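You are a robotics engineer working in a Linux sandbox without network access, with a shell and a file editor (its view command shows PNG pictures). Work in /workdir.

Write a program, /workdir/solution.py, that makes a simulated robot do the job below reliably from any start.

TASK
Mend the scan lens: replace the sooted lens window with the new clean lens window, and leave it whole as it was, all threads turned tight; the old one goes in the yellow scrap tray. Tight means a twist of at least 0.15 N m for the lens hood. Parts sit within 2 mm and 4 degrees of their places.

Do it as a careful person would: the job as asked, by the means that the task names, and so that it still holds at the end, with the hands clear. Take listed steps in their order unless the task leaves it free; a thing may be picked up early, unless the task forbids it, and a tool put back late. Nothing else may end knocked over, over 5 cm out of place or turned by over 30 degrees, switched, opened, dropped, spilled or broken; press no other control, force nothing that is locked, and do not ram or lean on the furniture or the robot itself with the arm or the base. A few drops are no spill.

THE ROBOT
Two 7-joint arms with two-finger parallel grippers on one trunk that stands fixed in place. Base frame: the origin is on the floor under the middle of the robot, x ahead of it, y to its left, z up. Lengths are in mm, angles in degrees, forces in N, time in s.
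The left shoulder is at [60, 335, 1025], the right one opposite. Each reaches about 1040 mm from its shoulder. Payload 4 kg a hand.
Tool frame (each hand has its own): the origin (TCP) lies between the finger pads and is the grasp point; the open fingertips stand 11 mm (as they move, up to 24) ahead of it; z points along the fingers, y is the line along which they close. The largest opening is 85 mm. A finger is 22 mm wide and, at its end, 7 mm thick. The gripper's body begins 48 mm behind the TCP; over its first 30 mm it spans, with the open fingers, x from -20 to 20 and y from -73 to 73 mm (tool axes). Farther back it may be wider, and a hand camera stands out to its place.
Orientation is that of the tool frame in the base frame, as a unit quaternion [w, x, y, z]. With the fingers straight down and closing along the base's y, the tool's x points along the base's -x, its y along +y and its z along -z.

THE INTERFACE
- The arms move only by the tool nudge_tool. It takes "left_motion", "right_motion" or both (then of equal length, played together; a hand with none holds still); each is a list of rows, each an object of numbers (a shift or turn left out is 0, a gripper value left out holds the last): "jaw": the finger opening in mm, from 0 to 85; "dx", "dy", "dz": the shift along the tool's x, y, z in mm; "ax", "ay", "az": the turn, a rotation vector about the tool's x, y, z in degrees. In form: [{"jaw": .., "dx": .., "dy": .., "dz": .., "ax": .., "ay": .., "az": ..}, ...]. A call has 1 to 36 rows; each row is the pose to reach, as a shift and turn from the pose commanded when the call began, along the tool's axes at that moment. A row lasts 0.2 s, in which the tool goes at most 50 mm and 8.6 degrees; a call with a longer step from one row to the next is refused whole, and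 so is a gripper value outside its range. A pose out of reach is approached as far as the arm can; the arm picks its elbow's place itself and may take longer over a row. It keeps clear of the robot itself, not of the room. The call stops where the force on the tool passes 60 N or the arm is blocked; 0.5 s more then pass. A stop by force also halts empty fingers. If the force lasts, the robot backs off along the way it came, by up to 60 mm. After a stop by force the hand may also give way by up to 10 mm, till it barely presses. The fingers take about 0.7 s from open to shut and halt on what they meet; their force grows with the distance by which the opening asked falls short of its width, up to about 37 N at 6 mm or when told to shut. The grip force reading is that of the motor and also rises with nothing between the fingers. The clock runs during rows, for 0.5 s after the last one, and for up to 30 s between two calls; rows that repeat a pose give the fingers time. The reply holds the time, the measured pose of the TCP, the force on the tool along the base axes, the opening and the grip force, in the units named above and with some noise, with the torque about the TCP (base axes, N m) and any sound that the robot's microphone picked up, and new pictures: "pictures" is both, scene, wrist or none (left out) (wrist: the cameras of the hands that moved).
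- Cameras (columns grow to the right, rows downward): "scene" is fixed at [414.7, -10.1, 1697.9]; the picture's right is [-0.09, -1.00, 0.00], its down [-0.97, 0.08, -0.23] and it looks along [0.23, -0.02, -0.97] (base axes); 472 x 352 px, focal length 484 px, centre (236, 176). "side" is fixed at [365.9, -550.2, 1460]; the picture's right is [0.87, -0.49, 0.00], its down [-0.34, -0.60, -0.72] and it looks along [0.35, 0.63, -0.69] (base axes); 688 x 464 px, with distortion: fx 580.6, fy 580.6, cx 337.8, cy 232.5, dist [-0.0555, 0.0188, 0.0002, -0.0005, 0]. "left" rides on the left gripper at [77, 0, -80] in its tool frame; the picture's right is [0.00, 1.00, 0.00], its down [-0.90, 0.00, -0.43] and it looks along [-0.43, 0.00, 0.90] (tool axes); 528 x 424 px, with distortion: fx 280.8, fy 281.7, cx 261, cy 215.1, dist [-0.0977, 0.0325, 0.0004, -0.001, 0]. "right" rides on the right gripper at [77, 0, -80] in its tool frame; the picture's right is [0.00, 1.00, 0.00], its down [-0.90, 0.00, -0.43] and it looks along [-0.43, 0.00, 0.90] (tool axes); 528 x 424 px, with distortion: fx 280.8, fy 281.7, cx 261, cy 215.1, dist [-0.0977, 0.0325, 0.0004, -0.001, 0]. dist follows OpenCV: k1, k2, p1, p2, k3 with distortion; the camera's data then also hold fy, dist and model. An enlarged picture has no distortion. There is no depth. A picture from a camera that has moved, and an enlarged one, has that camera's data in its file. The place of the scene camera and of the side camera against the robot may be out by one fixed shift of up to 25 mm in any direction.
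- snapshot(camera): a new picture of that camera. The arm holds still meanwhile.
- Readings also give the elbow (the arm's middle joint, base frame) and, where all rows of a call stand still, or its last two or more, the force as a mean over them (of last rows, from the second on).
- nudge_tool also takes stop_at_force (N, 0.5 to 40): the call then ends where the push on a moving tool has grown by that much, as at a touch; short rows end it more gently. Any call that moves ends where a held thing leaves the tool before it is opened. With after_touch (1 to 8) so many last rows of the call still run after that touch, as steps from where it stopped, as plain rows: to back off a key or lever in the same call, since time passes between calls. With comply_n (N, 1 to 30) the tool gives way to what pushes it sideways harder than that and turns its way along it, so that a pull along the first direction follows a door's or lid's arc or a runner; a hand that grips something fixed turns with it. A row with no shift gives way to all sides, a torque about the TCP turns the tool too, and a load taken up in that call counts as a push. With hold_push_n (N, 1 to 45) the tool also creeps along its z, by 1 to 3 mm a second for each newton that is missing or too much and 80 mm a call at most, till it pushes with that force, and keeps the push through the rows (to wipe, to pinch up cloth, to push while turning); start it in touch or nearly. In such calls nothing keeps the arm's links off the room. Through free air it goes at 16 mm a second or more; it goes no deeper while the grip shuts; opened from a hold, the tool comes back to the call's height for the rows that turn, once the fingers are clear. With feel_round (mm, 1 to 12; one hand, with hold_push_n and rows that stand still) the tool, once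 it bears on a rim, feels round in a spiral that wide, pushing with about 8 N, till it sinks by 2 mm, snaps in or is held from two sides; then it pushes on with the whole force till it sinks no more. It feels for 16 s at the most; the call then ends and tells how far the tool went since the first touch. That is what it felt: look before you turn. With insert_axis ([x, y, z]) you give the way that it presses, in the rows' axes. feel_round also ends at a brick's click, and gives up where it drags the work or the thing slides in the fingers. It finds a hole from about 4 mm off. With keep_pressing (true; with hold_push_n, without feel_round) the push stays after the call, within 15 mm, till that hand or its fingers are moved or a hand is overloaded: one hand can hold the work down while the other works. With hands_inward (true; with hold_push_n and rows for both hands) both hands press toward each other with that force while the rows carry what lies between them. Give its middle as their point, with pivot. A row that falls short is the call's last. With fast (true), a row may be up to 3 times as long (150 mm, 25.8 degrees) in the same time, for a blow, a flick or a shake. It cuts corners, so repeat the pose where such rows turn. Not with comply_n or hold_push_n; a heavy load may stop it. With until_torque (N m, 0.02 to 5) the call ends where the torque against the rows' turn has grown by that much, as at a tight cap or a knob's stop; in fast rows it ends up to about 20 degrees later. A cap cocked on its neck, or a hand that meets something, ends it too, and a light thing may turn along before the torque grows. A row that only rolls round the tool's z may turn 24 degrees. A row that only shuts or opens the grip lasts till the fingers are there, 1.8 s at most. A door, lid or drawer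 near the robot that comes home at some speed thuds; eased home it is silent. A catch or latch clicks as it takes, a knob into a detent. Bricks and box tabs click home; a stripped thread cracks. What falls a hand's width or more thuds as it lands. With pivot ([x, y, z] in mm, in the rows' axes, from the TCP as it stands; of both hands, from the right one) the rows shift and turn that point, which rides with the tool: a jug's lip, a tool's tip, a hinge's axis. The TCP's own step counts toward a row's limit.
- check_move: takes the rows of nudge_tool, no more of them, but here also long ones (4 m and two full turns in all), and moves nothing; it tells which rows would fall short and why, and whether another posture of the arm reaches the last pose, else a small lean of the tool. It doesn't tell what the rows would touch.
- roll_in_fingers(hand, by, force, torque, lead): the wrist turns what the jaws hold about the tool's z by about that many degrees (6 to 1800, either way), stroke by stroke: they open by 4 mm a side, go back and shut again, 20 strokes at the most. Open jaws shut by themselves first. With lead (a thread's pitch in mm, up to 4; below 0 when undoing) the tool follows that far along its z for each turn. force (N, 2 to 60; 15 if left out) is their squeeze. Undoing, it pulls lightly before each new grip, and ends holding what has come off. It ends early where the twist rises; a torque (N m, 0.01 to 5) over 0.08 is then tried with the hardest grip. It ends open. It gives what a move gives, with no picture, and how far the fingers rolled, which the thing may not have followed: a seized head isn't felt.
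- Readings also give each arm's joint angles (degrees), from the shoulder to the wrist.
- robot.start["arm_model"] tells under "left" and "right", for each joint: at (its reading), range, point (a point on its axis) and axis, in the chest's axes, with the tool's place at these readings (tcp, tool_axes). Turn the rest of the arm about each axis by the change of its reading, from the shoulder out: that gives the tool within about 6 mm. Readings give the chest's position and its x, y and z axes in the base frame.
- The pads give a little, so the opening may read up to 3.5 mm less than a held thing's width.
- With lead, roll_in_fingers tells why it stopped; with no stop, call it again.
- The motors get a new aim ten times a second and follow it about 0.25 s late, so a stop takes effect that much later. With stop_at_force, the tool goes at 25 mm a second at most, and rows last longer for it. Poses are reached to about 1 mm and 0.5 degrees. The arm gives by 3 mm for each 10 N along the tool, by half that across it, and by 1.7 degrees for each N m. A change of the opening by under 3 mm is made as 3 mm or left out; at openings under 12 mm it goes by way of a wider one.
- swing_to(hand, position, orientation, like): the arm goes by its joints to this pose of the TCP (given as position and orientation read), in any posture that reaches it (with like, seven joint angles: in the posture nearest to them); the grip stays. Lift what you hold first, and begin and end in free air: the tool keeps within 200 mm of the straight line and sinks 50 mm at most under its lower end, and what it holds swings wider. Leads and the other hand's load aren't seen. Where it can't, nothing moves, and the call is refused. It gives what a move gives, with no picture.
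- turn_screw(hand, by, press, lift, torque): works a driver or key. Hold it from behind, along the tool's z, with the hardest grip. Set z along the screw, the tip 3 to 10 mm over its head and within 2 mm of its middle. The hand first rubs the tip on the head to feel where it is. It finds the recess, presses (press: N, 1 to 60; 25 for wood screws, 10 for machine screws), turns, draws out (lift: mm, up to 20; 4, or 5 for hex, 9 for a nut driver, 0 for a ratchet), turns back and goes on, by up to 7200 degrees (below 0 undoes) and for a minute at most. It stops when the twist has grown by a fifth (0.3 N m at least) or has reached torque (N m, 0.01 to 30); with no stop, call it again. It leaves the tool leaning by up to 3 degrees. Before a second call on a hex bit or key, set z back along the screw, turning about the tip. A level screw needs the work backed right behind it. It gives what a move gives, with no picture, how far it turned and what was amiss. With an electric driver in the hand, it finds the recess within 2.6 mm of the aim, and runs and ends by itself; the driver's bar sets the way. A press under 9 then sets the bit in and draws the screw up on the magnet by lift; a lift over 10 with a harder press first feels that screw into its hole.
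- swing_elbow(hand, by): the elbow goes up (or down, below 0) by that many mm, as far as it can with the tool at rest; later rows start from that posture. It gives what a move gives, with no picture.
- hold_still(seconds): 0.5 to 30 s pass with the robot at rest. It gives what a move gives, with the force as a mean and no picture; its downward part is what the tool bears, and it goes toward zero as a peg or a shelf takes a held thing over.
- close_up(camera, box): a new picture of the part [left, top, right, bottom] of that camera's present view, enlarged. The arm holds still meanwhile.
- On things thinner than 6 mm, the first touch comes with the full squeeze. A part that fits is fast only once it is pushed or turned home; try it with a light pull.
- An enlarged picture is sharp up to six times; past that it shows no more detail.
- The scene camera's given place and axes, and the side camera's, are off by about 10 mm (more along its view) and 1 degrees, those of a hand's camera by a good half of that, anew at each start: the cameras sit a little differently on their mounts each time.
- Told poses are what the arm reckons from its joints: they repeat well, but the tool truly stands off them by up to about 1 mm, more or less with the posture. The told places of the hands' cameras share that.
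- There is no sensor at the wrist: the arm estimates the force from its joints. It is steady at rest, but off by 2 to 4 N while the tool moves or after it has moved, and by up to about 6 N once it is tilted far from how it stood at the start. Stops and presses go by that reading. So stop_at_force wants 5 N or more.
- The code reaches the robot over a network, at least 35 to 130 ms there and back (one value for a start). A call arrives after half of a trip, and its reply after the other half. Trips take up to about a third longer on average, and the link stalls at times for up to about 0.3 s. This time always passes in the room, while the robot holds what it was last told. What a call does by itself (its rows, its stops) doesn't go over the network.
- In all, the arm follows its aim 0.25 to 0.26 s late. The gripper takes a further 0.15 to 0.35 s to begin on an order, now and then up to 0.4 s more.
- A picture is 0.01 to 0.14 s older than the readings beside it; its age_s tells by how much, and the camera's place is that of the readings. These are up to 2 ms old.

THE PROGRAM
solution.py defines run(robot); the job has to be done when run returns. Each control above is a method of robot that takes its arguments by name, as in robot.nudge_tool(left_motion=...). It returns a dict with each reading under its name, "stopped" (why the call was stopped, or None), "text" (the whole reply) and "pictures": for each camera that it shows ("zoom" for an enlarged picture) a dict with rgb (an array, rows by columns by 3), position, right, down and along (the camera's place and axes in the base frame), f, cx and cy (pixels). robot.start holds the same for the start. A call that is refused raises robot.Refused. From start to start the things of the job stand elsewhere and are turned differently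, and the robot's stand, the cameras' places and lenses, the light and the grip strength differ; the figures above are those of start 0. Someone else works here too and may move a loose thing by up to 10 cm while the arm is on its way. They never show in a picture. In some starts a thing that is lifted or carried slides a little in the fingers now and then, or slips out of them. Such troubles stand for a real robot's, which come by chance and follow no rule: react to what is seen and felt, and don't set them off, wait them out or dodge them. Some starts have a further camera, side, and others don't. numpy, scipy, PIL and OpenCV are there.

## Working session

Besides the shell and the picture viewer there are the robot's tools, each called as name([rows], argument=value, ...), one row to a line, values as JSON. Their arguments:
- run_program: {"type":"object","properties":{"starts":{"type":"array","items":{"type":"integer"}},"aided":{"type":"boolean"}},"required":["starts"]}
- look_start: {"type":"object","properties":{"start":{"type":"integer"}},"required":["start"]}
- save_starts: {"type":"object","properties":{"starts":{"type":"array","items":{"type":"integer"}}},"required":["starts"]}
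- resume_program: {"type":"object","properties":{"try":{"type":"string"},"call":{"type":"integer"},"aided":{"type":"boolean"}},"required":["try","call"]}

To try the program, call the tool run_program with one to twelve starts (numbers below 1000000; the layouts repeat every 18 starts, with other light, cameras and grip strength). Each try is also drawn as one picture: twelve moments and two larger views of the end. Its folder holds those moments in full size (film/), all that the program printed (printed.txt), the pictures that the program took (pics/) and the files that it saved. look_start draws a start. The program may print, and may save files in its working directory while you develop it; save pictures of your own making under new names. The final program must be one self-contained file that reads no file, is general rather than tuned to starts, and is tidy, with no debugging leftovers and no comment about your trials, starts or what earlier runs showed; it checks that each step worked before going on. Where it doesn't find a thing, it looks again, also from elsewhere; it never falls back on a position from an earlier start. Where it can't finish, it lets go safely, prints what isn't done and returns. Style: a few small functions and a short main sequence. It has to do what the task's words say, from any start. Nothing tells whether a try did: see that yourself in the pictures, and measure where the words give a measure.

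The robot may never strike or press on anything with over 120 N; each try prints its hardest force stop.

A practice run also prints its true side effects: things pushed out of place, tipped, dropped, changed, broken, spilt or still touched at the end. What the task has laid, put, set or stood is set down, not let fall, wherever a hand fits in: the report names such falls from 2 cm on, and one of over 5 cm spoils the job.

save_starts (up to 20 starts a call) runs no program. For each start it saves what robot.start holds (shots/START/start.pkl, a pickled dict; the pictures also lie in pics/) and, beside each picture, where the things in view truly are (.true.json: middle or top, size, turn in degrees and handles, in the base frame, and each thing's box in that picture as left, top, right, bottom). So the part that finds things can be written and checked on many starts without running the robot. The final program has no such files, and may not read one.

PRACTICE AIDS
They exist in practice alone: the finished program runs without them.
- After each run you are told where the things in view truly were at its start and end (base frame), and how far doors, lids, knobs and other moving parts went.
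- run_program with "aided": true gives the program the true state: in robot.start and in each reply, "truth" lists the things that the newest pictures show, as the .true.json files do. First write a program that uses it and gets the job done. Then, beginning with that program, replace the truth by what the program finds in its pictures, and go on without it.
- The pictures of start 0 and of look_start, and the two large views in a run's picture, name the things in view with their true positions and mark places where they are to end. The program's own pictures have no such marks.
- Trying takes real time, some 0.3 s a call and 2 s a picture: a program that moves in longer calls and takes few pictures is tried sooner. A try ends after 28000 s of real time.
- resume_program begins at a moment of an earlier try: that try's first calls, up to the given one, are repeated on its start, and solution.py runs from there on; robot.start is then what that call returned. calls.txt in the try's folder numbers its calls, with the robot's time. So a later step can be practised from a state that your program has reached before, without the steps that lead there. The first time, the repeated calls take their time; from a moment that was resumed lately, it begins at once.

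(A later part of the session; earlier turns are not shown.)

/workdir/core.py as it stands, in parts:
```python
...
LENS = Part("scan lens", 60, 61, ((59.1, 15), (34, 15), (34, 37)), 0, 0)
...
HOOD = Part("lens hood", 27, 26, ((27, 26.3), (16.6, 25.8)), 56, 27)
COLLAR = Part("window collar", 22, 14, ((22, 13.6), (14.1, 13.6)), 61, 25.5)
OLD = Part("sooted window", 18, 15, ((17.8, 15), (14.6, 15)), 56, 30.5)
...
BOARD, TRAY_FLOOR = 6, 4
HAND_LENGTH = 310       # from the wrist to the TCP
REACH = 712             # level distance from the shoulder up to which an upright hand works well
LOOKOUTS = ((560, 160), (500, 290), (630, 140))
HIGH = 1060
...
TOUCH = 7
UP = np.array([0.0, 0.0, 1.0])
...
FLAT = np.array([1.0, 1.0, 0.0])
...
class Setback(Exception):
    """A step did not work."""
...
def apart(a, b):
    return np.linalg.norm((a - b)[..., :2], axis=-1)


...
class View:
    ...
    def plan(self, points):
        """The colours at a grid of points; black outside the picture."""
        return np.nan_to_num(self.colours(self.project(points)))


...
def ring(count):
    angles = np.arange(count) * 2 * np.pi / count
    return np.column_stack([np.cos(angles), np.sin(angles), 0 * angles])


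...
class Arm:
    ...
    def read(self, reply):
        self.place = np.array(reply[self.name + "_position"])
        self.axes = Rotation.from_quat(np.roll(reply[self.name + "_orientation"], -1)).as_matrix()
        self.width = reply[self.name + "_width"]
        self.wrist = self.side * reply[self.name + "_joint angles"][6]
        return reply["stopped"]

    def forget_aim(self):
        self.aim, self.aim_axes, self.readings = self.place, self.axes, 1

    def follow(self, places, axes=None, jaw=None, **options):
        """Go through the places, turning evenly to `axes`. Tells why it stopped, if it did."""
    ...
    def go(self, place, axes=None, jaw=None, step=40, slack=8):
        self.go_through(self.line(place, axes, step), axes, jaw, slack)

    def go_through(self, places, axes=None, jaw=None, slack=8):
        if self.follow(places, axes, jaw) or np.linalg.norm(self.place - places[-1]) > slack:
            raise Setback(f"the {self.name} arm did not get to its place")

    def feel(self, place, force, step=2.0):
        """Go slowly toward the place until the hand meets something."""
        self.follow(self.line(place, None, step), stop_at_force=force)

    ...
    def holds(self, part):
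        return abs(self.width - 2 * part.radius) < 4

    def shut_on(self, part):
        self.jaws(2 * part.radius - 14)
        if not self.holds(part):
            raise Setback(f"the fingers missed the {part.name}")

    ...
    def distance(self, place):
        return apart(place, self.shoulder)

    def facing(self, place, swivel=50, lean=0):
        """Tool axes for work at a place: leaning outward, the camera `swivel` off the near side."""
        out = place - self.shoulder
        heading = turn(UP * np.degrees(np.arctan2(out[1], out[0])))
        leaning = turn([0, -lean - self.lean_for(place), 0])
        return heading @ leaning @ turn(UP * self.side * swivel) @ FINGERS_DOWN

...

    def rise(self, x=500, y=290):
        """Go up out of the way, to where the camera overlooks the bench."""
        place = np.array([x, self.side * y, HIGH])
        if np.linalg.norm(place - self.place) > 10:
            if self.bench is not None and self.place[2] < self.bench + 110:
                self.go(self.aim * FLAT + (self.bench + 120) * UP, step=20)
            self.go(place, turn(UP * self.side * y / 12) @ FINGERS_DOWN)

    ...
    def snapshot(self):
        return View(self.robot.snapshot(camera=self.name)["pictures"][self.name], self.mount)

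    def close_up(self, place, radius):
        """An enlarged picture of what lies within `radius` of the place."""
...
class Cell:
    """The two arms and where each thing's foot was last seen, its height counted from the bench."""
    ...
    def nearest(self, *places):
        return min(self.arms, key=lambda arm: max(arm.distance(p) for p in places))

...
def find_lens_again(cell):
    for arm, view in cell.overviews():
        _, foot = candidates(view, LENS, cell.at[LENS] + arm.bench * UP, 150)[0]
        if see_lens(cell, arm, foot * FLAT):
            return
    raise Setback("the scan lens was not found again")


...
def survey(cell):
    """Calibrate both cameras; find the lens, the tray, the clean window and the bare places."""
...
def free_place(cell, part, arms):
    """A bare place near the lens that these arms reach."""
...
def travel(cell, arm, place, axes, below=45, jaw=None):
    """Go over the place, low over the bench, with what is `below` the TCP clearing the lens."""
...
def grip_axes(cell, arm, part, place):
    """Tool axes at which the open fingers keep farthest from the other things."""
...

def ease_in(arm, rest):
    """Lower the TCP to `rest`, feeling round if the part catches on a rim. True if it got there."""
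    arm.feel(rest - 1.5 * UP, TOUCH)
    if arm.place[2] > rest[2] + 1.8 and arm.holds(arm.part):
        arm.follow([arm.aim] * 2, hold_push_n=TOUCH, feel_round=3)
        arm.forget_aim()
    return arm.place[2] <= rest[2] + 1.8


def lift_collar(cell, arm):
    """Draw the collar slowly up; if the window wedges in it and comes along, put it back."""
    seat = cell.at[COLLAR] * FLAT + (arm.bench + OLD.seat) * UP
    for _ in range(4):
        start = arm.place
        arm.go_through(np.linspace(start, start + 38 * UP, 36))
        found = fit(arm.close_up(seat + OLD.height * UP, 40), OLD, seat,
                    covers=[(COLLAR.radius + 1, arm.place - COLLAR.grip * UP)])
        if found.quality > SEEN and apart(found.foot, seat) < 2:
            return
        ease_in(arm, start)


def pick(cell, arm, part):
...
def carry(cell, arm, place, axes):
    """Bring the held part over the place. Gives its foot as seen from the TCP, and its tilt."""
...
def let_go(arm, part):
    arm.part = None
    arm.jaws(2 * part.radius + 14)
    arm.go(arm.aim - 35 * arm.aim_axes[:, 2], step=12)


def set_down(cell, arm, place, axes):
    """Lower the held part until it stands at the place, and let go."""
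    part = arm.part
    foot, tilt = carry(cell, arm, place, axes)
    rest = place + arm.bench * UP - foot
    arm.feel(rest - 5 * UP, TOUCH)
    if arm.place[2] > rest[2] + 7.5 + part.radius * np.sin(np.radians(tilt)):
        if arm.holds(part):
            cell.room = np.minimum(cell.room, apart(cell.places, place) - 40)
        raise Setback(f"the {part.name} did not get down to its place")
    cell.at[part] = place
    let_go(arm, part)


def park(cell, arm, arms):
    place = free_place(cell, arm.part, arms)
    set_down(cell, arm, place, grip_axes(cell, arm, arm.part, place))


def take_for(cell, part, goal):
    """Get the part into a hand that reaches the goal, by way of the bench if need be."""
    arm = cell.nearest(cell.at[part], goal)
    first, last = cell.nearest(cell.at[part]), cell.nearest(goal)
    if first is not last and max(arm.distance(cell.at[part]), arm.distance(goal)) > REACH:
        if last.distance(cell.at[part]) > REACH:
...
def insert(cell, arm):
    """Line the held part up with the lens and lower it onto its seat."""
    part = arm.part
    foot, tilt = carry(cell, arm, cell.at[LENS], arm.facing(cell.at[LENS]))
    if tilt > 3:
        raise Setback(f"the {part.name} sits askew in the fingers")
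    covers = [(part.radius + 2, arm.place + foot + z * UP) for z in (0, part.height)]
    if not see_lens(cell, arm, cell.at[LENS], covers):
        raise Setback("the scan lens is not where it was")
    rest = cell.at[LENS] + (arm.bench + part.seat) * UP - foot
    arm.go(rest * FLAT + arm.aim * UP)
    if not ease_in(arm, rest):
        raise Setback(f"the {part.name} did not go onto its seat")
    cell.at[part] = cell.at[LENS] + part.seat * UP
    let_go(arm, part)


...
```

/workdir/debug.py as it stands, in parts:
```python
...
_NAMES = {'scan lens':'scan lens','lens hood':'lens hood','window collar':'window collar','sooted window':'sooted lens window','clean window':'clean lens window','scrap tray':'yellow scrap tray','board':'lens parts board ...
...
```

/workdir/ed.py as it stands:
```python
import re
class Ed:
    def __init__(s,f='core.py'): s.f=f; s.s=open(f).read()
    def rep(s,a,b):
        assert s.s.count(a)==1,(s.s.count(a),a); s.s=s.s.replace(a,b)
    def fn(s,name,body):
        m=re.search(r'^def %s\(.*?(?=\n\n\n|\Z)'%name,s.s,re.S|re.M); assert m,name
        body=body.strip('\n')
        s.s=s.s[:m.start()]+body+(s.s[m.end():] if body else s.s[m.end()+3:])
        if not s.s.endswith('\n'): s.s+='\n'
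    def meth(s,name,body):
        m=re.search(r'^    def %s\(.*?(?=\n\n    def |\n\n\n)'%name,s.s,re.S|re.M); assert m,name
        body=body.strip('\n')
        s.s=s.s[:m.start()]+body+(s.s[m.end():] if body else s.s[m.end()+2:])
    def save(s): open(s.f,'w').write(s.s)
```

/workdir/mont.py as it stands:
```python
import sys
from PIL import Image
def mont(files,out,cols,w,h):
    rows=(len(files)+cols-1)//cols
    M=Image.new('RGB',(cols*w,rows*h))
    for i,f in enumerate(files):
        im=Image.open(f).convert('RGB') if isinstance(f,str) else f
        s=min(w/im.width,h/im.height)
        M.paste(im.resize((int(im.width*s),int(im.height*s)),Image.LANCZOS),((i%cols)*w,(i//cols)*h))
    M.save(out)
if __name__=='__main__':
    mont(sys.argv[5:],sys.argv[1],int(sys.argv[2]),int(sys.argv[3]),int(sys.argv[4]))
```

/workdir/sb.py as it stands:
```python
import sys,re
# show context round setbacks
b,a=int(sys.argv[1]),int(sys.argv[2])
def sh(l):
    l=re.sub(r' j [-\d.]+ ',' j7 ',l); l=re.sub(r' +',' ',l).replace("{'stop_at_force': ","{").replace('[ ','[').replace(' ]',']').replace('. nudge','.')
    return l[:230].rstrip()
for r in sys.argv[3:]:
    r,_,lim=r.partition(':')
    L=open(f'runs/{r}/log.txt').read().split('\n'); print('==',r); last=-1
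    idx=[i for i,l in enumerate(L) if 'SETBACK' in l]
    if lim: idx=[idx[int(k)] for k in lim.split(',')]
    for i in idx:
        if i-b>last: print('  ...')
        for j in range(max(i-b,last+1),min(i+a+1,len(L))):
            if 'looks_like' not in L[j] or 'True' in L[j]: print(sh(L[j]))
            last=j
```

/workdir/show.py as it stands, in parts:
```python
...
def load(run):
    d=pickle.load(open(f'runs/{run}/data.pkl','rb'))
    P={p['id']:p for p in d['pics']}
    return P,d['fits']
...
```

View /tmp/m.png

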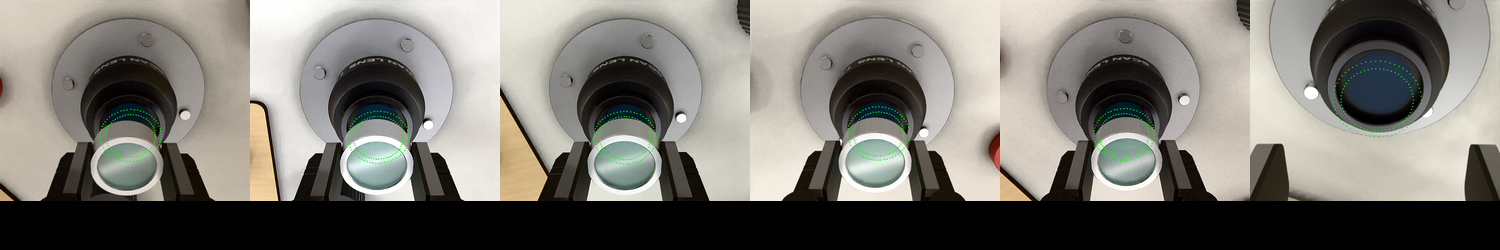

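```bash
cd /workdir && python3 sb.py 20 2 015_start5 015_start11:0 | cut -c1-210;  python3 sb.py 9 2 015_start11:1,2 | cut -c1-210
```

```text
== 015_start5
  ...
[155 346s] . r [616.5, -165.5, 819.3] z [0.1 -0.1] w 64.0 F [0.9, 0.2, 1.5] j7 113.8
[157 347s] locate pic157 window collar [616.59 -165.8 744.95] 18 -> ([616.42 -166.31 744.26] [0.3 0.03 0.] 0.95) err [0.42 -0.31 -1.74]
[158 348s] . r [616.1, -165.5, 785.3] z [-0.1 -0.2] w 64.0 F [0.7, -0.3, 0.4] j7 112.8
[159 350s] . r {10} [616.3, -166.2, 769.5] z [-0.1 -0.2] w 64.0 F [0.4, -0.4, 1.0] j7 112.5
[160 351s] . r [616.2, -166.2, 769.6] z [-0.1 -0.2] w 43.5 F [0.3, -0.4, 1.1] j7 112.4
[160 351s] take_for -> right
[160 351s] insert right
[161 352s] . r [617.0, -166.4, 800.4] z [0.1 -0.1] w 43.5 F [1.9, -0.1, 0.4] j7 113.3
[161 352s] TRUE window collar [617.0, -166.0, 783.0] tilt 0 yaw -97.0
[162 354s] . r [614.9, -12.1, 847.3] z [-0. -0.1] w 43.2 F [1.3, -0.6, 0.3] j7 116.8
[162 354s] TRUE window collar [615.0, -12.0, 841.0] tilt 1 yaw -84.0
[164 356s] locate pic164 window collar [-0. -0. -25.5] 10 -> ([-0.15 -0.03 -13.4] [0.18 0.45 0.] 0.89) err [-614.15 11.97 -848.4]
[164 356s] carry right [614.64 -12.02 0.] -> ([-0.15 0.05 -13.4] 0.48)
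[166 357s] fit pic166 scan lens [614.64 -12.02 738.95] -> ([614.63 -11.99 738.95] [0. 0. 0.] 0.91) err [-0.37 0.01 -1.05]
[167 358s] . r [614.6, -12.1, 847.5] z [0. 0.] w 43.2 F [0.5, -0.3, 0.1] j7 116.8
[167 358s] ease_in right [614.78 -12.04 813.36]
[168 362s] . r {7} [614.8, -11.7, 822.8] z [-0.1 -0.1] w 43.2 F [0.1, 0.5, 1.2] j7 116.3 stopped in row 16 (right hand): FORCE
[168 362s] TRUE window collar [615.0, -12.0, 817.0] tilt 1 yaw -84.0
[169 379s] . r {'hold_push_n': 7, 'feel_round': 3} [616.0, -12.3, 823.1] z [0.7 0.6] w 43.2 F [1.3, -2.1, 7.2] j7 116.2 the right tool went since the first touch: [0.8, -0.7, 0.3]
[169 379s] ease_in -> False
[169 379s] SETBACK in insert : the window collar did not go onto its seat
[169 379s] free_hands
[169 379s] park right (right)
[169 379s] free_place window collar (right) -> [616.59 -165.8 6.]
[169 379s] set_down right [616.59 -165.8 6.]
[170 380s] . r [614.7, -11.3, 843.7] z [0.2 1.1] w 43.2 F [1.3, 0.3, 0.4] j7 116.0
[170 380s] TRUE window collar [615.0, -11.0, 838.0] tilt 2 yaw -85.0
[171 382s] . r [613.7, -165.5, 797.2] z [0. 0.] w 43.2 F [1.0, 0.2, 0.9] j7 112.2
[171 382s] TRUE window collar [613.0, -165.0, 792.0] tilt 1 yaw -98.0
[173 383s] locate pic173 window collar [-0. -0. -25.5] 10 -> ([-0.29 -0.11 -13.33] [-0.04 1.28 0.] 0.90) err [-614.29 164.89 -797.33]
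[173 383s] carry right [616.59 -165.8 6.] -> ([-0.24 0.16 -13.33] 1.28)
[174 388s] . r {7} [615.4, -165.1, 768.0] z [0.1 -0.1] w 43.2 F [0.9, -0.8, 2.2] j7 111.6 stopped in row 19 (right hand): FORCE
[174 388s] TRUE window collar [615.0, -165.0, 762.0] tilt 1 yaw -98.0
[174 388s] SETBACK in set_down : the window collar did not get down to its place
[174 388s] free_hands
[174 388s] park right (right)
== 015_start11
  ...
[145 368s] locate pic145 clean window [733.13 -264.62 743.9] 18 -> ([730.37 -263.89 745.34] [-0.48 0.23 0.] 0.93) err [-0.63 -0.89 -0.66]
[146 370s] . r [730.9, -264.5, 787.4] z [0.2 -0.2] w 55.5 F [0.8, -0.2, 0.2] j7 36.8
[147 371s] . r {10} [731.2, -263.8, 775.8] z [0.2 -0.2] w 55.5 F [-0.6, -1.0, -0.3] j7 36.7
[148 372s] . r [731.3, -263.8, 776.0] z [0.2 -0.2] w 35.5 F [-0.6, -1.0, 0.2] j7 36.7
[148 372s] take_for -> right
[148 372s] insert right
[149 374s] . r [730.9, -263.8, 805.7] z [0.2 -0.2] w 35.5 F [1.0, 0.1, -2.3] j7 36.8
[149 374s] TRUE clean lens window [731.0, -263.0, 783.0] tilt 0 yaw -14.0
[150 377s] . r [647.8, -88.4, 852.2] z [0.2 -0.1] w 35.5 F [1.7, -1.1, -1.0] j7 116.3
[150 377s] TRUE clean lens window [648.0, -88.0, 830.0] tilt 0 yaw 93.0
[152 378s] locate pic152 clean window [-0. -0. -30.5] 10 -> ([0.48 -1.42 -29.18] [-0.55 0.55 0.] 0.92) err [-646.52 87.58 -851.18]
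[152 378s] carry right [646.9 -88.78 0.] -> ([0.42 -0.22 -29.18] 0.77)
[154 379s] fit pic154 scan lens [646.9 -88.78 739.02] -> ([647.04 -88.35 739.02] [0. 0. 0.] 0.89) err [1.04 -0.35 -0.98]
[155 380s] . r [646.9, -88.6, 852.0] z [0.1 -0.] w 35.5 F [2.1, -1.1, -1.8] j7 116.2
[155 380s] ease_in right [646.61 -88.13 824.2]
[156 384s] . r {7} [646.7, -87.8, 829.5] z [0.1 -0.] w 35.5 F [-0.8, -1.4, 0.2] j7 115.7 stopped in row 14 (right hand): FORCE
[156 384s] TRUE clean lens window [647.0, -88.0, 807.0] tilt 0 yaw 93.0
[157 391s] . r {'hold_push_n': 7, 'feel_round': 3} [645.9, -88.7, 826.0] z [0.9 0.8] w 35.5 F [1.5, 0.5, -0.6] j7 116.3 the right tool went since the first touch: [-0.7, -0.9, 0.3] stopped in row 2 (right hand)
[157 391s] TRUE clean lens window [646.0, -89.0, 804.0] tilt 1 yaw 94.0
[157 391s] ease_in -> False
[157 391s] SETBACK in insert : the clean window did not go onto its seat
[157 391s] free_hands
[157 391s] park right (right)
== 015_start11
  ...
[174 415s] take_for clean window [645.06 -89.78 0.]
[174 415s] grasp right clean window
[175 417s] . l [500.4, 289.0, 1060.0] z [-0.1 0.1] w 49.5 F [-0.7, 2.1, -1.4] j7 135.7
[176 421s] . r [731.3, -156.9, 833.2] z [-0. -0.1] w 56.5 F [0.8, -0.8, -2.4] j7 122.0
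[178 422s] locate pic178 clean window [731.08 -156.4 739.92] 18 -> ([733.84 -154.61 738.4] [0.16 -0.17 0.] 0.93) err [0.84 -0.61 -1.6]
[179 424s] . r [734.2, -155.4, 781.0] z [-0. -0.1] w 56.5 F [1.6, -0.3, -0.8] j7 121.4
[179 424s] TRUE clean lens window [799.0, -114.0, 747.0] tilt 0 yaw 84.0
[180 425s] . r {10} [734.4, -155.1, 769.3] z [-0. -0.1] w 56.5 F [0.4, 0.4, 0.8] j7 121.3
[181 426s] . r [734.4, -155.0, 769.4] z [-0.1 -0.1] w 22.5 F [0.2, 0.3, 0.7] j7 121.3
[181 426s] SETBACK in grasp : the fingers missed the clean window
[181 426s] free_hands
[182 427s] . r [734.4, -155.0, 769.4] z [-0.1 -0.1] w 36.5 F [0.3, 0.3, 0.7] j7 121.3
  ...
[199 447s] . r [796.5, -115.7, 769.0] z [14.5 3.9] w 36.8 F [1.1, -1.6, 0.3] j7 117.1
[199 447s] take_for -> right
[199 447s] insert right
[200 449s] . r [796.0, -115.9, 805.7] z [14.5 3.9] w 36.8 F [1.3, -0.7, -1.3] j7 117.9
[200 449s] TRUE clean lens window [799.0, -113.0, 784.0] tilt 0 yaw 84.0
[201 451s] . r [645.0, -90.3, 852.2] z [-0.3 -0.2] w 36.8 F [2.1, -0.6, -0.5] j7 116.1
[201 451s] TRUE clean lens window [642.0, -89.0, 830.0] tilt 16 yaw 92.0
[203 452s] locate pic203 clean window [-0. -0. -30.5] 10 -> ([-3.28 -1.62 -28.88] [-11.86 10.47 0.] 0.83) err [-646.28 87.38 -845.88]
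[203 452s] carry right [645.11 -89.83 0.] -> ([-2.91 1.52 -28.88] 15.83)
[203 452s] SETBACK in insert : the clean window sits askew in the fingers
[203 452s] free_hands
[203 452s] park right (right)
```

```bash
cd /workdir && python3 sb.py 4 1 015_start17 015_start13 015_start12 015_start14 | cut -c1-230; grep -h -B2 -A3 "feel_round" runs/015_start17/log.txt | sed 's/  */ /g' | cut -c1-250; grep -h "left the tool" runs/01[35]_start*/log.txt | sed 's/  */ /g' | cut -c1-330
```

```text
== 015_start17
  ...
[66 217s] . r [614.8, -76.9, 850.2] z [0.1 0.2] w 54.0 F [0.2, -0.3, -0.6] j7 112.5
[66 217s] TRUE lens hood [615.0, -77.0, 829.0] tilt 0 yaw -148.0
[67 219s] . r [723.4, -152.9, 802.0] z [0.1 -0.] w 39.9 F [0.3, 0.3, 1.4] j7 119.8 stopped in row 6 (right hand): the held thing left the tool
[67 219s] TRUE lens hood [710.0, -141.0, 753.0] tilt 0 yaw -153.0
[67 219s] SETBACK in carry : the right arm did not get to its place
[67 219s] free_hands
  ...
[179 402s] . r [709.6, -140.3, 792.6] z [0. 0.1] w 74.3 F [0.5, -0.7, 1.3] j7 118.2
[179 402s] TRUE lens hood [718.0, -53.0, 753.0] tilt 0 yaw -151.0
[180 404s] . r {10} [709.7, -141.3, 766.4] z [0. 0.1] w 74.3 F [1.5, -0.4, 1.6] j7 117.9
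[181 405s] . r [709.8, -141.3, 767.7] z [0. 0.1] w 40.3 F [1.2, 0.0, 1.1] j7 117.9
[181 405s] SETBACK in grasp : the fingers missed the lens hood
[181 405s] free_hands
  ...
[201 431s] . r [614.3, -80.6, 849.6] z [0.2 0.2] w 54.4 F [1.0, 0.2, -0.4] j7 112.2
[201 431s] TRUE lens hood [614.0, -81.0, 835.0] tilt 3 yaw -150.0
[203 432s] locate pic203 lens hood [-0. -0. -27.] 10 -> ([0.03 -0.73 -27.6] [-2.36 1.9 0.] 0.84) err [-614.97 79.27 -847.6]
[203 432s] carry right [614.27 -79.96 0.] -> ([0.03 -0.01 -27.6] 3.03)
[203 432s] SETBACK in insert : the lens hood sits askew in the fingers
[203 432s] free_hands
== 015_start13
  ...
[135 355s] . r [613.8, -51.9, 853.4] z [0. 0.1] w 35.6 F [0.1, -1.3, 1.2] j7 115.4
[135 355s] TRUE clean lens window [615.0, -52.0, 830.0] tilt 14 yaw -9.0
[137 356s] locate pic137 clean window [-0. -0. -30.5] 10 -> ([4.34 1.52 -34.13] [8.93 -10.07 0.] 0.68) err [-610.66 53.52 -852.13]
[137 356s] carry right [613.73 -51.71 0.] -> ([4. -1.69 -34.13] 13.46)
[137 356s] SETBACK in insert : the clean window sits askew in the fingers
[137 356s] free_hands
  ...
[156 384s] . r [635.1, -233.3, 821.1] z [-0.1 -0.2] w 56.4 F [0.4, -0.8, 0.6] j7 113.5
[156 384s] TRUE clean lens window [685.0, -226.0, 753.0] tilt 0 yaw -25.0
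[157 385s] TRUE clean lens window [701.0, -225.0, 753.0] tilt 0 yaw -25.0
[158 385s] locate pic158 clean window [634.62 -232.13 742.91] 18 -> ([602.77 -195.47 826.94] [-22.65 58.97 0.] 0.08) err [-98.23 29.53 80.94]
[158 385s] SETBACK in grasp : the clean window is not where it was
[158 385s] free_hands
== 015_start12
  ...
[113 287s] . l [660.3, 22.6, 852.2] z [-0.2 -0.] w 36.0 F [1.3, 0.1, -1.5] j7 119.5
[113 287s] TRUE sooted lens window [660.0, 23.0, 829.0] tilt 0 yaw -71.0
[114 289s] . l [695.7, 138.4, 827.1] z [0.1 -0.1] w 22.3 F [0.2, -0.1, 0.1] j7 118.3 heard: thud stopped in row 6 (left hand): the held thing left the tool
[114 289s] TRUE sooted lens window [685.0, 98.0, 747.0] tilt 0 yaw -68.0
[114 289s] SETBACK in carry : the left arm did not get to its place
[114 289s] free_hands
  ...
[188 384s] . l [500.0, 290.2, 1060.6] z [0.2 -0.2] w 58.3 F [1.6, -0.4, -0.7] j7 138.6
[189 387s] . r [609.0, -96.7, 820.3] z [0.1 -0.1] w 74.3 F [0.9, -0.5, 1.6] j7 69.8
[189 387s] TRUE lens hood [660.0, -117.0, 753.0] tilt 0 yaw -45.0
[191 388s] locate pic191 lens hood [609.37 -96.85 739.33] 18 -> ([597.01 -77.03 749.33] [0. 0. 0.] 0.00) err [-62.99 39.97 9.33]
[191 388s] SETBACK in grasp : the lens hood is not where it was
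[191 388s] free_hands
== 015_start14
  ...
[142 346s] . l [499.6, 289.7, 1059.7] z [0.5 -0.] w 50.3 F [0.5, 0.7, -1.1] j7 134.8
[143 350s] . r [691.5, -364.5, 820.8] z [-0.1 0.1] w 56.4 F [0.6, -2.3, -2.2] j7 117.4
[143 350s] TRUE clean lens window [672.0, -284.0, 753.0] tilt 0 yaw -117.0
[145 352s] locate pic145 clean window [691.85 -364.39 741.9] 18 -> ([672.04 -366.98 751.9] [0. 0. 0.] 0.00) err [0.04 -82.98 5.9]
[145 352s] SETBACK in grasp : the clean window is not where it was
[145 352s] free_hands
[146 358s] . nudge r {'stop_at_force': 7} [615.5, -77.6, 829.1] z [0.1 0.2] w 35.7 F [0.0, -0.8, 0.1] j 64.9 112.4 stopped in row 16 (right hand): FORCE
[146 358s] TRUE clean lens window [615.0, -77.0, 807.0] tilt 1 yaw -67.0
[147 369s] . nudge r {'hold_push_n': 7, 'feel_round': 3} [614.2, -77.8, 825.2] z [1.7 0.7] w 35.7 F [2.2, -1.0, 1.0] j 68.2 111.1 the right tool went since the first touch: [-1.3, -0.2, 0.1] stopped in row 2 (right hand): it sank and bears again, or 
[147 369s] TRUE clean lens window [614.0, -77.0, 804.0] tilt 1 yaw -67.0
[147 369s] ease_in -> True 
[148 370s] . nudge r [614.1, -77.8, 825.2] z [1.7 0.7] w 50.4 F [1.6, -0.8, 0.8] j 68.2 111.1
[70 196s] . nudge l [574.3, -69.5, 801.6] z [-0.1 0.3] w 40.0 F [-0.3, 1.6, -0.7] j 52.3 112.0 stopped in row 6 (left hand): the held thing left the tool
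[127 277s] . nudge r [598.2, -184.3, 815.8] z [ 0.4 -0.2] w 22.0 F [-0.1, -0.7, 0.7] j 79.7 103.9 stopped in row 4 (right hand): the held thing left the tool
[110 305s] . nudge l {'stop_at_force': 7} [680.5, 204.1, 789.4] z [0. 0.] w 22.4 F [-3.6, 0.7, -1.2] j 59.2 101.9 stopped in row 9 (left hand): the held thing left the tool
[114 289s] . nudge l [695.7, 138.4, 827.1] z [ 0.1 -0.1] w 22.3 F [0.2, -0.1, 0.1] j 47.6 118.3 heard: thud stopped in row 6 (left hand): the held thing left the tool
[67 219s] . nudge r [723.4, -152.9, 802.0] z [ 0.1 -0. ] w 39.9 F [0.3, 0.3, 1.4] j 39.2 119.8 stopped in row 6 (right hand): the held thing left the tool
[123 328s] . nudge r {'stop_at_force': 7} [583.0, 91.1, 782.9] z [0.3 0.3] w 21.6 F [1.1, 0.0, 1.1] j 47.2 115.4 stopped in row 14 (right hand): the held thing left the tool
```

```bash
cd /workdir && cat > /tmp/ed4.py <<'EOF'
import sys; sys.path.insert(0,'/workdir')
from ed import Ed
e=Ed('core.py')
e.rep('def rise(self, x=500, y=290):','def rise(self, x=430, y=380):')
e.rep('''        """Go up out of the way, to where the camera overlooks the bench."""''','''        """Go up out of the other arm's way, or to a lookout."""''')
e.fn('ease_in','''
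def ease_in(arm, rest):
    """Lower the TCP to `rest`, feeling round if the part catches on a rim. True if it got there."""
    arm.feel(rest - 1.5 * UP, TOUCH)
    if arm.place[2] > rest[2] + 2.5 and arm.holds(arm.part):
        arm.follow([arm.aim] * 2, hold_push_n=TOUCH, feel_round=3)
        arm.forget_aim()
    return arm.place[2] <= rest[2] + 2.5
''')
e.fn('lift_collar','''
def lift_collar(cell, arm):
    """Draw the collar slowly up; if the window wedges in it and comes along, put it back."""
    top = cell.at[COLLAR] * FLAT + (arm.bench + OLD.seat + OLD.height) * UP
    for _ in range(4):
        start = arm.place
        arm.go_through(np.linspace(start, start + 40 * UP, 36))
        view = arm.close_up(top, 40)
        near_side = ring(36)[ring(36) @ (view.eye - top) > 0.8 * apart(view.eye, top)]
        if np.median(view.plan(top + (OLD.radius - 1.5) * near_side[None]).min(2)) > 60:
            return
        ease_in(arm, start)
''')
e.fn('set_down','''
def set_down(cell, arm, place, axes):
    """Lower the held part until it, or else a fingertip, touches down at the place; let go."""
    part = arm.part
    foot, tilt = carry(cell, arm, place, axes)
    rest = place - foot * FLAT + (arm.bench + max(-foot[2], FINGERTIP)) * UP
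    arm.feel(rest - 5 * UP, TOUCH)
    if arm.place[2] > rest[2] + 7.5 + part.radius * np.sin(np.radians(tilt)):
        raise Setback(f"the {part.name} did not get down to its place")
    cell.at[part] = place
    let_go(arm, part)
''')
e.fn('park','''
def park(cell, arm, arms):
    """Set the held part down where these arms reach it. A place that fails is not tried again."""
    place = free_place(cell, arm.part, arms)
    try:
        set_down(cell, arm, place, grip_axes(cell, arm, arm.part, place))
    finally:
        if arm.part and arm.holds(arm.part):
            cell.room = np.minimum(cell.room, apart(cell.places, place) - 15)
''')
e.rep('''    if tilt > 3:
        raise Setback(f"the {part.name} sits askew in the fingers")''','''    if tilt > 3 or foot[2] > 4.5 - part.grip:
        raise Setback(f"the {part.name} sits askew or too deep in the fingers")''')
e.rep('''HAND_LENGTH = 310       # from the wrist to the TCP
''','''HAND_LENGTH = 310       # from the wrist to the TCP
FINGERTIP = 22          # from the TCP to the tips of the half-shut fingers
''')
e.meth('go_through','''
    def go_through(self, places, axes=None, jaw=None, slack=8):
        stopped = self.follow(places, axes, jaw)
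        if stopped or np.linalg.norm(self.place - places[-1]) > slack:
            raise Setback(stopped or f"the {self.name} arm did not get to its place")
''')
e.save()
EOF
python3 /tmp/ed4.py; grep -n "take_off\|scrap \|put_on\|screw_on\|set_down\| insert" runs/015_start7/log.txt | cut -c1-80; python3 - <<'EOF'
import sys; sys.path.insert(0,'/workdir')
from show import *
P,F=load('015_start10')
ims=[]
for p in P.values():
    if p['stack'][-1] in('find_part','survey'): ims.append(Image.fromarray(cv2.imdecode(p['png'],1)))
mont(ims[-3:],'/tmp/m.png',3,500,402)
EOF
```

```text
6:[0 0s]       TRUE yellow scrap tray [633.0, 252.0, 753.0] tilt 0 yaw -65.0
70:[48 69s] take_off  lens hood
97:[67 179s] set_down  left [590.13 -78.33   0.  ] 
108:[74 190s] take_off  window collar
122:[84 207s] set_down  left [732.13 143.67   0.  ] 
132:[90 218s] scrap  sooted window
147:[101 235s] set_down  left [632.13 249.67   4.  ] 
164:[114 253s] put_on  clean window
174:[121 263s] insert  right
192:[135 280s] put_on  window collar
202:[142 292s] insert  left
220:[156 308s] screw_on  lens hood
221:[156 308s] put_on  lens hood
231:[163 317s] insert  left
```

```bash
cd /workdir && cat > e10.py <<'EOF'

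def true_of(robot, arm, part):
    for cam in (arm.name, 'scene'):
        for t in robot.snapshot(camera=cam)['truth']:
            if t['name'] == _NAMES[part.name]: return np.array(t['centre']), t['tilt'], t
    return None, None, None
def _run(robot):
    cell = Cell(robot); survey(cell)
    rng = np.random.RandomState(int(robot.start['left_position'][0]*10))
    arm = cell.nearest(cell.at[LENS])
    for part in (HOOD, COLLAR, OLD):
        pick(cell, arm, part); s = part.name + ': '
        for i in range(7):
            lens = cell.at[LENS] + arm.bench * UP
            place = free_place(cell, part, [arm]) + arm.bench * UP
            d = (place - lens) * FLAT; d /= np.linalg.norm(d)
            sign = 1 if i % 2 == 0 else -1
            r = rng.uniform(0, 60 + part.radius)
            z = lambda r: np.clip(83 - 1.2 * (r - 80), 36, 83) + part.grip
            try:
                travel(cell, arm, lens + d * (r - sign * 35) + z(r) * UP, arm.facing(lens), part.grip)
            except Setback: s += 'REAL '
            else:
                rows = [dict(zip(('dx', 'dy', 'dz'), ((lens + d * (r + sign * k) + z(r + sign * k) * UP - arm.aim) @ arm.aim_axes).tolist())) for k in (-10, 15, 40)]
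                rows[1]['jaw'] = 2 * part.radius + 10
                arm.read(robot.nudge_tool(**{arm.name + '_motion': rows})); arm.forget_aim()
            arm.part = None
            arm.go(arm.aim + 60 * UP, jaw=2 * part.radius + 20); robot.hold_still(seconds=2)
            c, tilt, t = true_of(robot, arm, part)
            if c is None: s += 'LOST'; break
            s += f'r{sign*r:.0f}>{apart(c,lens):.0f} z{c[2]:.0f} t{tilt} (#{_S["n"]}); '
            if 25 < tilt < 155 or arm.distance(c) > REACH or (apart(c, lens) < 75 and c[2] < 790): break
            top = c + part.height / 2 * UP
            cell.at[part] = c * FLAT
            axes = grip_axes(cell, arm, part, top)
            try:
                travel(cell, arm, top + 45 * UP, axes)
                arm.feel(top + (part.grip - part.height) * UP, 10, step=5); arm.shut_on(part); arm.part = part
            except Setback: s += 'MISSED'; break
        print(s)
        if arm.part:
            try: park(cell, arm, [arm])
            except Setback: arm.part = None
        elif c is not None:
            cell.at[part] = c * FLAT
            if c[2] > 790: break
        arm.rise(); find_lens_again(cell)
EOF
cat core.py debug.py e10.py > solution.py
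```

```text
(no output)
```

run_program(starts=[0,3,6,9,15,16], aided=true)

```text
start 0: the program crashed; ended at 361 s after 169 calls; force stops 0; side effects: none; picture: runs/016_start0/film.png
truly, at the start (base frame, mm): scan lens middle [659.0, 24.0, 770.0], turned -92.0 degrees; clean lens window middle [619.0, -230.0, 753.0], turned -103.0 degrees; window collar middle [659.0, 24.0, 808.0], turned -92.0 degrees; lens hood middle [659.0, 24.0, 806.0], turned -92.0 degrees; sooted lens window middle [659.0, 24.0, 803.0], turned -92.0 degrees; lens scrap top [653.0, 195.0, 744.0], turned -75.0 degrees; yellow scrap tray middle [653.0, 195.0, 753.0], turned -75.0 degrees; lens parts board middle [606.0, -238.0, 743.0], turned -90.0 degrees
truly, at the end (base frame, mm): scan lens middle [658.0, 24.0, 770.0], turned -85.0 degrees; clean lens window middle [619.0, -230.0, 753.0], turned -103.0 degrees; window collar middle [608.0, 64.0, 757.0], turned -91.0 degrees; lens hood middle [548.0, -66.0, 753.0], turned 30.0 degrees; sooted lens window middle [659.0, 24.0, 803.0], turned -84.0 degrees; lens scrap top [653.0, 195.0, 744.0], turned -75.0 degrees; yellow scrap tray middle [653.0, 195.0, 753.0], turned -75.0 degrees; grey spacer middle [838.0, 184.0, 748.0], turned -90.0 degrees; metal card middle [869.0, 141.0, 743.0], turned -90.0 degrees; metal card middle [868.0, 140.0, 740.0], turned -90.0 degrees; scan lens leaflet middle [890.0, -140.0, 873.0], turned -90.0 degrees; lens parts board middle [606.0, -238.0, 743.0], turned -90.0 degrees; grey spacer middle [897.0, 184.0, 748.0], turned -90.0 degrees
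lens hood: r40>148 z753 t180 (#73); r-79>117 z753 t0 (#82); r12>125 z753 t180 (#91); r-84>91 z753 t180 (#100); r29>153 z753 t0 (#109); r-40>109 z753 t180 (#118); r78>107 z753 t180 (#127); 
window collar: r49>66 z757 t32 (#159); 
Traceback (most recent call last):
  File "solution.py", line 920, in run
    try: _run(_Robot(robot))
         ~~~~^^^^^^^^^^^^^^^
  File "solution.py", line 936, in _run
    pick(cell, arm, part); s = part.name + ': '
    ~~~~^^^^^^^^^^^^^^^^^
  File "solution.py", line 662, in pick
    grasp(cell, arm, part)
    ~~~~~^^^^^^^^^^^^^^^^^
  File "solution.py", line 900, in g
    try: r = f(*a, **k)
             ~^^^^^^^^^
  File "solution.py", line 610, in grasp
    raise Setback(f"the {part.name} is not where it was")
<run_path>.Setback: the sooted window is not where it was

start 3: the program ran to its end; ended at 404 s after 178 calls; force stops 0; side effects: lens window old on the floor; lens window old was dropped, not set down; picture: runs/016_start3/film.png
truly, at the start (base frame, mm): scan lens middle [619.0, -6.0, 770.0], turned -95.0 degrees; clean lens window middle [660.0, -221.0, 753.0], turned 98.0 degrees; window collar middle [619.0, -6.0, 808.0], turned -95.0 degrees; lens hood middle [619.0, -6.0, 806.0], turned -95.0 degrees; sooted lens window middle [619.0, -6.0, 803.0], turned -95.0 degrees; lens scrap top [591.0, 214.0, 744.0], turned -98.0 degrees; yellow scrap tray middle [591.0, 214.0, 753.0], turned -98.0 degrees; lens parts board middle [640.0, -207.0, 743.0], turned -113.0 degrees; grey spacer middle [838.0, 183.0, 748.0], turned -90.0 degrees; scan lens leaflet middle [890.0, -140.0, 873.0], turned -90.0 degrees
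truly, at the end (base frame, mm): scan lens middle [618.0, -6.0, 770.0], turned -90.0 degrees; clean lens window middle [660.0, -221.0, 753.0], turned 99.0 degrees; window collar middle [764.0, -98.0, 747.0], turned -76.0 degrees; lens hood middle [619.0, -80.0, 767.0], turned -7.0 degrees; sooted lens window middle [191.0, 1527.0, 7.0], turned -14.0 degrees; lens scrap top [591.0, 215.0, 744.0], turned -99.0 degrees; yellow scrap tray middle [591.0, 215.0, 753.0], turned -99.0 degrees; lens parts board middle [640.0, -208.0, 743.0], turned -113.0 degrees; scan lens leaflet middle [890.0, -140.0, 873.0], turned -90.0 degrees; grey spacer middle [838.0, 183.0, 748.0], turned -90.0 degrees; metal card middle [869.0, 141.0, 743.0], turned -90.0 degrees; metal card middle [869.0, 141.0, 741.0], turned -91.0 degrees; metal card middle [868.0, 140.0, 740.0], turned -90.0 degrees
lens hood: r49>87 z757 t8 (#73); REAL r-72>88 z757 t8 (#80); r25>74 z767 t90 (#89); 
window collar: r35>94 z747 t180 (#110); r-51>170 z747 t180 (#119); 
sooted window: REAL r40>3 z803 t0 (#136); r-24>2 z803 t0 (#145); r70>110 z747 t0 (#154); r-11>11 z808 t0 (#163); r16>1593 z7 t0 (#172);

start 6: the program ran to its end; ended at 249 s after 102 calls; force stops 0; side effects: none; picture: runs/016_start6/film.png
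truly, at the start (base frame, mm): scan lens middle [617.0, 45.0, 770.0], turned -61.0 degrees; clean lens window middle [574.0, -217.0, 753.0], turned 155.0 degrees; window collar middle [617.0, 45.0, 808.0], turned -61.0 degrees; lens hood middle [617.0, 45.0, 806.0], turned -61.0 degrees; sooted lens window middle [617.0, 45.0, 803.0], turned -61.0 degrees; lens scrap top [645.0, 273.0, 744.0], turned -108.0 degrees; yellow scrap tray middle [645.0, 273.0, 753.0], turned -108.0 degrees; lens parts board middle [645.0, -167.0, 743.0], turned -71.0 degrees; grey spacer middle [838.0, 233.0, 748.0], turned -90.0 degrees; metal card middle [869.0, 191.0, 743.0], turned -90.0 degrees
truly, at the end (base frame, mm): scan lens middle [617.0, 45.0, 770.0], turned -60.0 degrees; clean lens window middle [574.0, -217.0, 753.0], turned 155.0 degrees; window collar middle [617.0, 45.0, 808.0], turned -58.0 degrees; lens hood middle [627.0, 53.0, 819.0], turned 30.0 degrees; sooted lens window middle [617.0, 45.0, 803.0], turned -58.0 degrees; lens scrap top [645.0, 273.0, 744.0], turned -108.0 degrees; lens parts board middle [645.0, -167.0, 743.0], turned -71.0 degrees; yellow scrap tray middle [645.0, 273.0, 753.0], turned -108.0 degrees; scan lens leaflet middle [890.0, -90.0, 873.0], turned -90.0 degrees; grey spacer middle [838.0, 233.0, 748.0], turned -90.0 degrees; metal card middle [869.0, 191.0, 743.0], turned -90.0 degrees; metal card middle [868.0, 190.0, 740.0], turned -90.0 degrees; metal card middle [869.0, 191.0, 742.0], turned -90.0 degrees; metal card middle [869.0, 191.0, 741.0], turned -91.0 degrees; grey spacer middle [897.0, 233.0, 748.0], turned -90.0 degrees
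lens hood: r9>115 z753 t180 (#75); r-62>115 z753 t0 (#84); r78>94 z753 t0 (#93); r-24>12 z819 t40 (#102);

start 9: the program ran to its end; ended at 450 s after 226 calls; force stops 0; side effects: lens window old was dropped, not set down; picture: runs/016_start9/film.png
truly, at the start (base frame, mm): scan lens middle [649.0, 33.0, 770.0], turned -134.0 degrees; clean lens window middle [665.0, -180.0, 753.0], turned 131.0 degrees; window collar middle [649.0, 33.0, 808.0], turned -134.0 degrees; lens hood middle [649.0, 33.0, 806.0], turned -134.0 degrees; sooted lens window middle [649.0, 33.0, 803.0], turned -134.0 degrees; lens scrap top [686.0, 213.0, 744.0], turned -93.0 degrees; yellow scrap tray middle [686.0, 213.0, 753.0], turned -93.0 degrees; lens parts board middle [734.0, -184.0, 743.0], turned -91.0 degrees
truly, at the end (base frame, mm): scan lens middle [649.0, 33.0, 770.0], turned -134.0 degrees; clean lens window middle [665.0, -180.0, 753.0], turned 131.0 degrees; window collar middle [681.0, -74.0, 747.0], turned -75.0 degrees; lens hood middle [601.0, -79.0, 753.0], turned 64.0 degrees; sooted lens window middle [644.0, 122.0, 758.0], turned -78.0 degrees; lens scrap top [686.0, 213.0, 744.0], turned -93.0 degrees; yellow scrap tray middle [686.0, 213.0, 753.0], turned -93.0 degrees; lens parts board middle [734.0, -184.0, 743.0], turned -91.0 degrees; scan lens leaflet middle [940.0, -90.0, 873.0], turned -90.0 degrees
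lens hood: r48>90 z753 t0 (#70); r-64>127 z753 t180 (#79); r77>93 z753 t180 (#88); r-23>8 z828 t180 (#97); r45>99 z753 t180 (#106); r-31>8 z828 t180 (#115); r80>91 z753 t180 (#124); 
window collar: r73>88 z747 t0 (#156); r-3>4 z814 t18 (#165); r22>92 z747 t180 (#174); r-29>90 z747 t0 (#183); r69>93 z747 t0 (#192); r-25>112 z747 t0 (#201); 
sooted window: r64>89 z758 t90 (#220);

start 15: the program ran to its end; ended at 317 s after 126 calls; force stops 0; side effects: none; picture: runs/016_start15/film.png
truly, at the start (base frame, mm): scan lens middle [631.0, -82.0, 770.0], turned -118.0 degrees; clean lens window middle [618.0, -219.0, 753.0], turned -27.0 degrees; window collar middle [631.0, -82.0, 808.0], turned -118.0 degrees; lens hood middle [631.0, -82.0, 806.0], turned -118.0 degrees; sooted lens window middle [631.0, -82.0, 803.0], turned -118.0 degrees; lens scrap top [643.0, 125.0, 744.0], turned -130.0 degrees; yellow scrap tray middle [643.0, 125.0, 753.0], turned -130.0 degrees; lens parts board middle [671.0, -293.0, 743.0], turned -101.0 degrees; grey spacer middle [838.0, 133.0, 748.0], turned -90.0 degrees
truly, at the end (base frame, mm): scan lens middle [632.0, -82.0, 770.0], turned -109.0 degrees; clean lens window middle [618.0, -219.0, 753.0], turned -27.0 degrees; window collar middle [734.0, -183.0, 762.0], turned -177.0 degrees; lens hood middle [653.0, -148.0, 762.0], turned 47.0 degrees; sooted lens window middle [674.0, -186.0, 758.0], turned -138.0 degrees; lens scrap top [643.0, 125.0, 744.0], turned -130.0 degrees; yellow scrap tray middle [643.0, 125.0, 753.0], turned -130.0 degrees; lens parts board middle [671.0, -293.0, 743.0], turned -101.0 degrees; scan lens leaflet middle [890.0, -190.0, 873.0], turned -90.0 degrees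; grey spacer middle [838.0, 133.0, 748.0], turned -90.0 degrees; metal card middle [869.0, 91.0, 743.0], turned -90.0 degrees; metal card middle [869.0, 91.0, 741.0], turned -91.0 degrees; metal card middle [868.0, 90.0, 740.0], turned -90.0 degrees
truly, parts that move: amber laser shield slides from 0 (shut) to 165 (open) mm: 165 at the start, 165 to 165 on the way, 165 at the end
lens hood: r78>97 z753 t0 (#71); r-86>70 z762 t22 (#80); 
window collar: r71>143 z762 t90 (#101); 
sooted window: r18>111 z758 t54 (#120);

start 16: the program crashed; ended at 234 s after 92 calls; force stops 0; side effects: none; picture: runs/016_start16/film.png
truly, at the start (base frame, mm): scan lens middle [738.0, 114.0, 770.0], turned -53.0 degrees; clean lens window middle [673.0, -75.0, 753.0], turned -176.0 degrees; window collar middle [738.0, 114.0, 808.0], turned -53.0 degrees; lens hood middle [738.0, 114.0, 806.0], turned -53.0 degrees; sooted lens window middle [738.0, 114.0, 803.0], turned -53.0 degrees; lens scrap top [700.0, 370.0, 744.0], turned -105.0 degrees; lens parts board middle [669.0, -141.0, 743.0], turned -81.0 degrees; yellow scrap tray middle [700.0, 370.0, 753.0], turned -105.0 degrees
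truly, at the end (base frame, mm): scan lens middle [738.0, 114.0, 770.0], turned -53.0 degrees; clean lens window middle [673.0, -75.0, 753.0], turned -176.0 degrees; window collar middle [611.0, 68.0, 762.0], turned -47.0 degrees; lens hood middle [642.0, 55.0, 767.0], turned 96.0 degrees; sooted lens window middle [557.0, 46.0, 747.0], turned -105.0 degrees; lens scrap top [700.0, 370.0, 744.0], turned -105.0 degrees; scan lens leaflet middle [940.0, -40.0, 873.0], turned -90.0 degrees; metal card middle [918.0, 240.0, 740.0], turned -90.0 degrees; metal card middle [919.0, 241.0, 743.0], turned -90.0 degrees; grey spacer middle [888.0, 283.0, 748.0], turned -90.0 degrees; lens parts board middle [669.0, -141.0, 743.0], turned -81.0 degrees; yellow scrap tray middle [700.0, 370.0, 753.0], turned -105.0 degrees; grey spacer middle [947.0, 283.0, 748.0], turned -90.0 degrees; filter plug middle [820.0, -241.0, 628.0], turned 0.0 degrees
lens hood: r31>95 z753 t180 (#70); r-59>113 z767 t90 (#79); 
Traceback (most recent call last):
  File "solution.py", line 920, in run
    try: _run(_Robot(robot))
         ~~~~^^^^^^^^^^^^^^^
  File "solution.py", line 936, in _run
    pick(cell, arm, part); s = part.name + ': '
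    ~~~~^^^^^^^^^^^^^^^^^
  File "solution.py", line 662, in pick
    grasp(cell, arm, part)
    ~~~~~^^^^^^^^^^^^^^^^^
  File "solution.py", line 900, in g
    try: r = f(*a, **k)
             ~^^^^^^^^^
  File "solution.py", line 618, in grasp
    arm.shut_on(part)
    ~~~~~~~~~~~^^^^^^
  File "solution.py", line 357, in shut_on
    raise Setback(f"the fingers missed the {part.name}")
<run_path>.Setback: the fingers missed the window collar
```

```bash
cd /workdir && cat core.py debug.py > solution.py; grep -h -B3 -A2 "left the tool" runs/016_start*/log.txt | sed 's/  */ /g' | cut -c1-200
```

```text
[75 241s] . nudge r {'stop_at_force': 10} [630.8, -92.6, 770.5] z [-0.2 -0. ] w 74.1 F [0.4, 0.2, 0.0] j 64.7 74.0
[76 242s] . nudge r [630.5, -92.2, 771.5] z [-0.3 -0.1] w 54.9 F [-0.1, -0.6, 1.9] j 64.5 74.1
[76 242s] free_place lens hood (right) -> [ 622.37 -158.14 6. ] 
[77 244s] . nudge r [630.8, -92.5, 815.8] z [-0.2 -0. ] w 40.0 F [0.2, -1.4, -0.8] j 63.1 74.7 stopped in row 5 (right hand): the held thing left the tool
[77 244s] TRUE lens hood [633.0, -93.0, 757.0] tilt 8 yaw 21.0
[78 245s] . nudge r [630.7, -92.4, 876.0] z [-0.2 -0. ] w 74.1 F [0.1, -1.2, -2.6] j 59.2 75.7
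--
[131 333s] . nudge r {'stop_at_force': 10} [618.1, -5.6, 827.3] z [ 0.2 -0.1] w 56.4 F [-1.6, -2.1, -0.5] j 54.0 74.6
[132 335s] . nudge r [618.2, -5.6, 827.3] z [ 0.2 -0.1] w 35.6 F [-1.6, -2.0, -0.6] j 54.0 74.6
[132 335s] free_place sooted window (right) -> [546.37 87.86 0. ] 
[133 336s] . nudge r [617.5, -5.8, 851.8] z [ 0.2 -0.1] w 22.3 F [-1.3, -1.5, -1.9] j 52.6 75.0 stopped in row 3 (right hand): the held thing left the tool
[134 338s] . nudge r [617.6, -5.8, 912.1] z [ 0.2 -0.1] w 56.4 F [0.7, -1.3, -3.0] j 47.0 76.2
[137 341s] . nudge r [617.9, -6.0, 866.1] z [0. 0.1] w 56.4 F [-1.0, -0.8, -2.7] j 51.4 89.6
```

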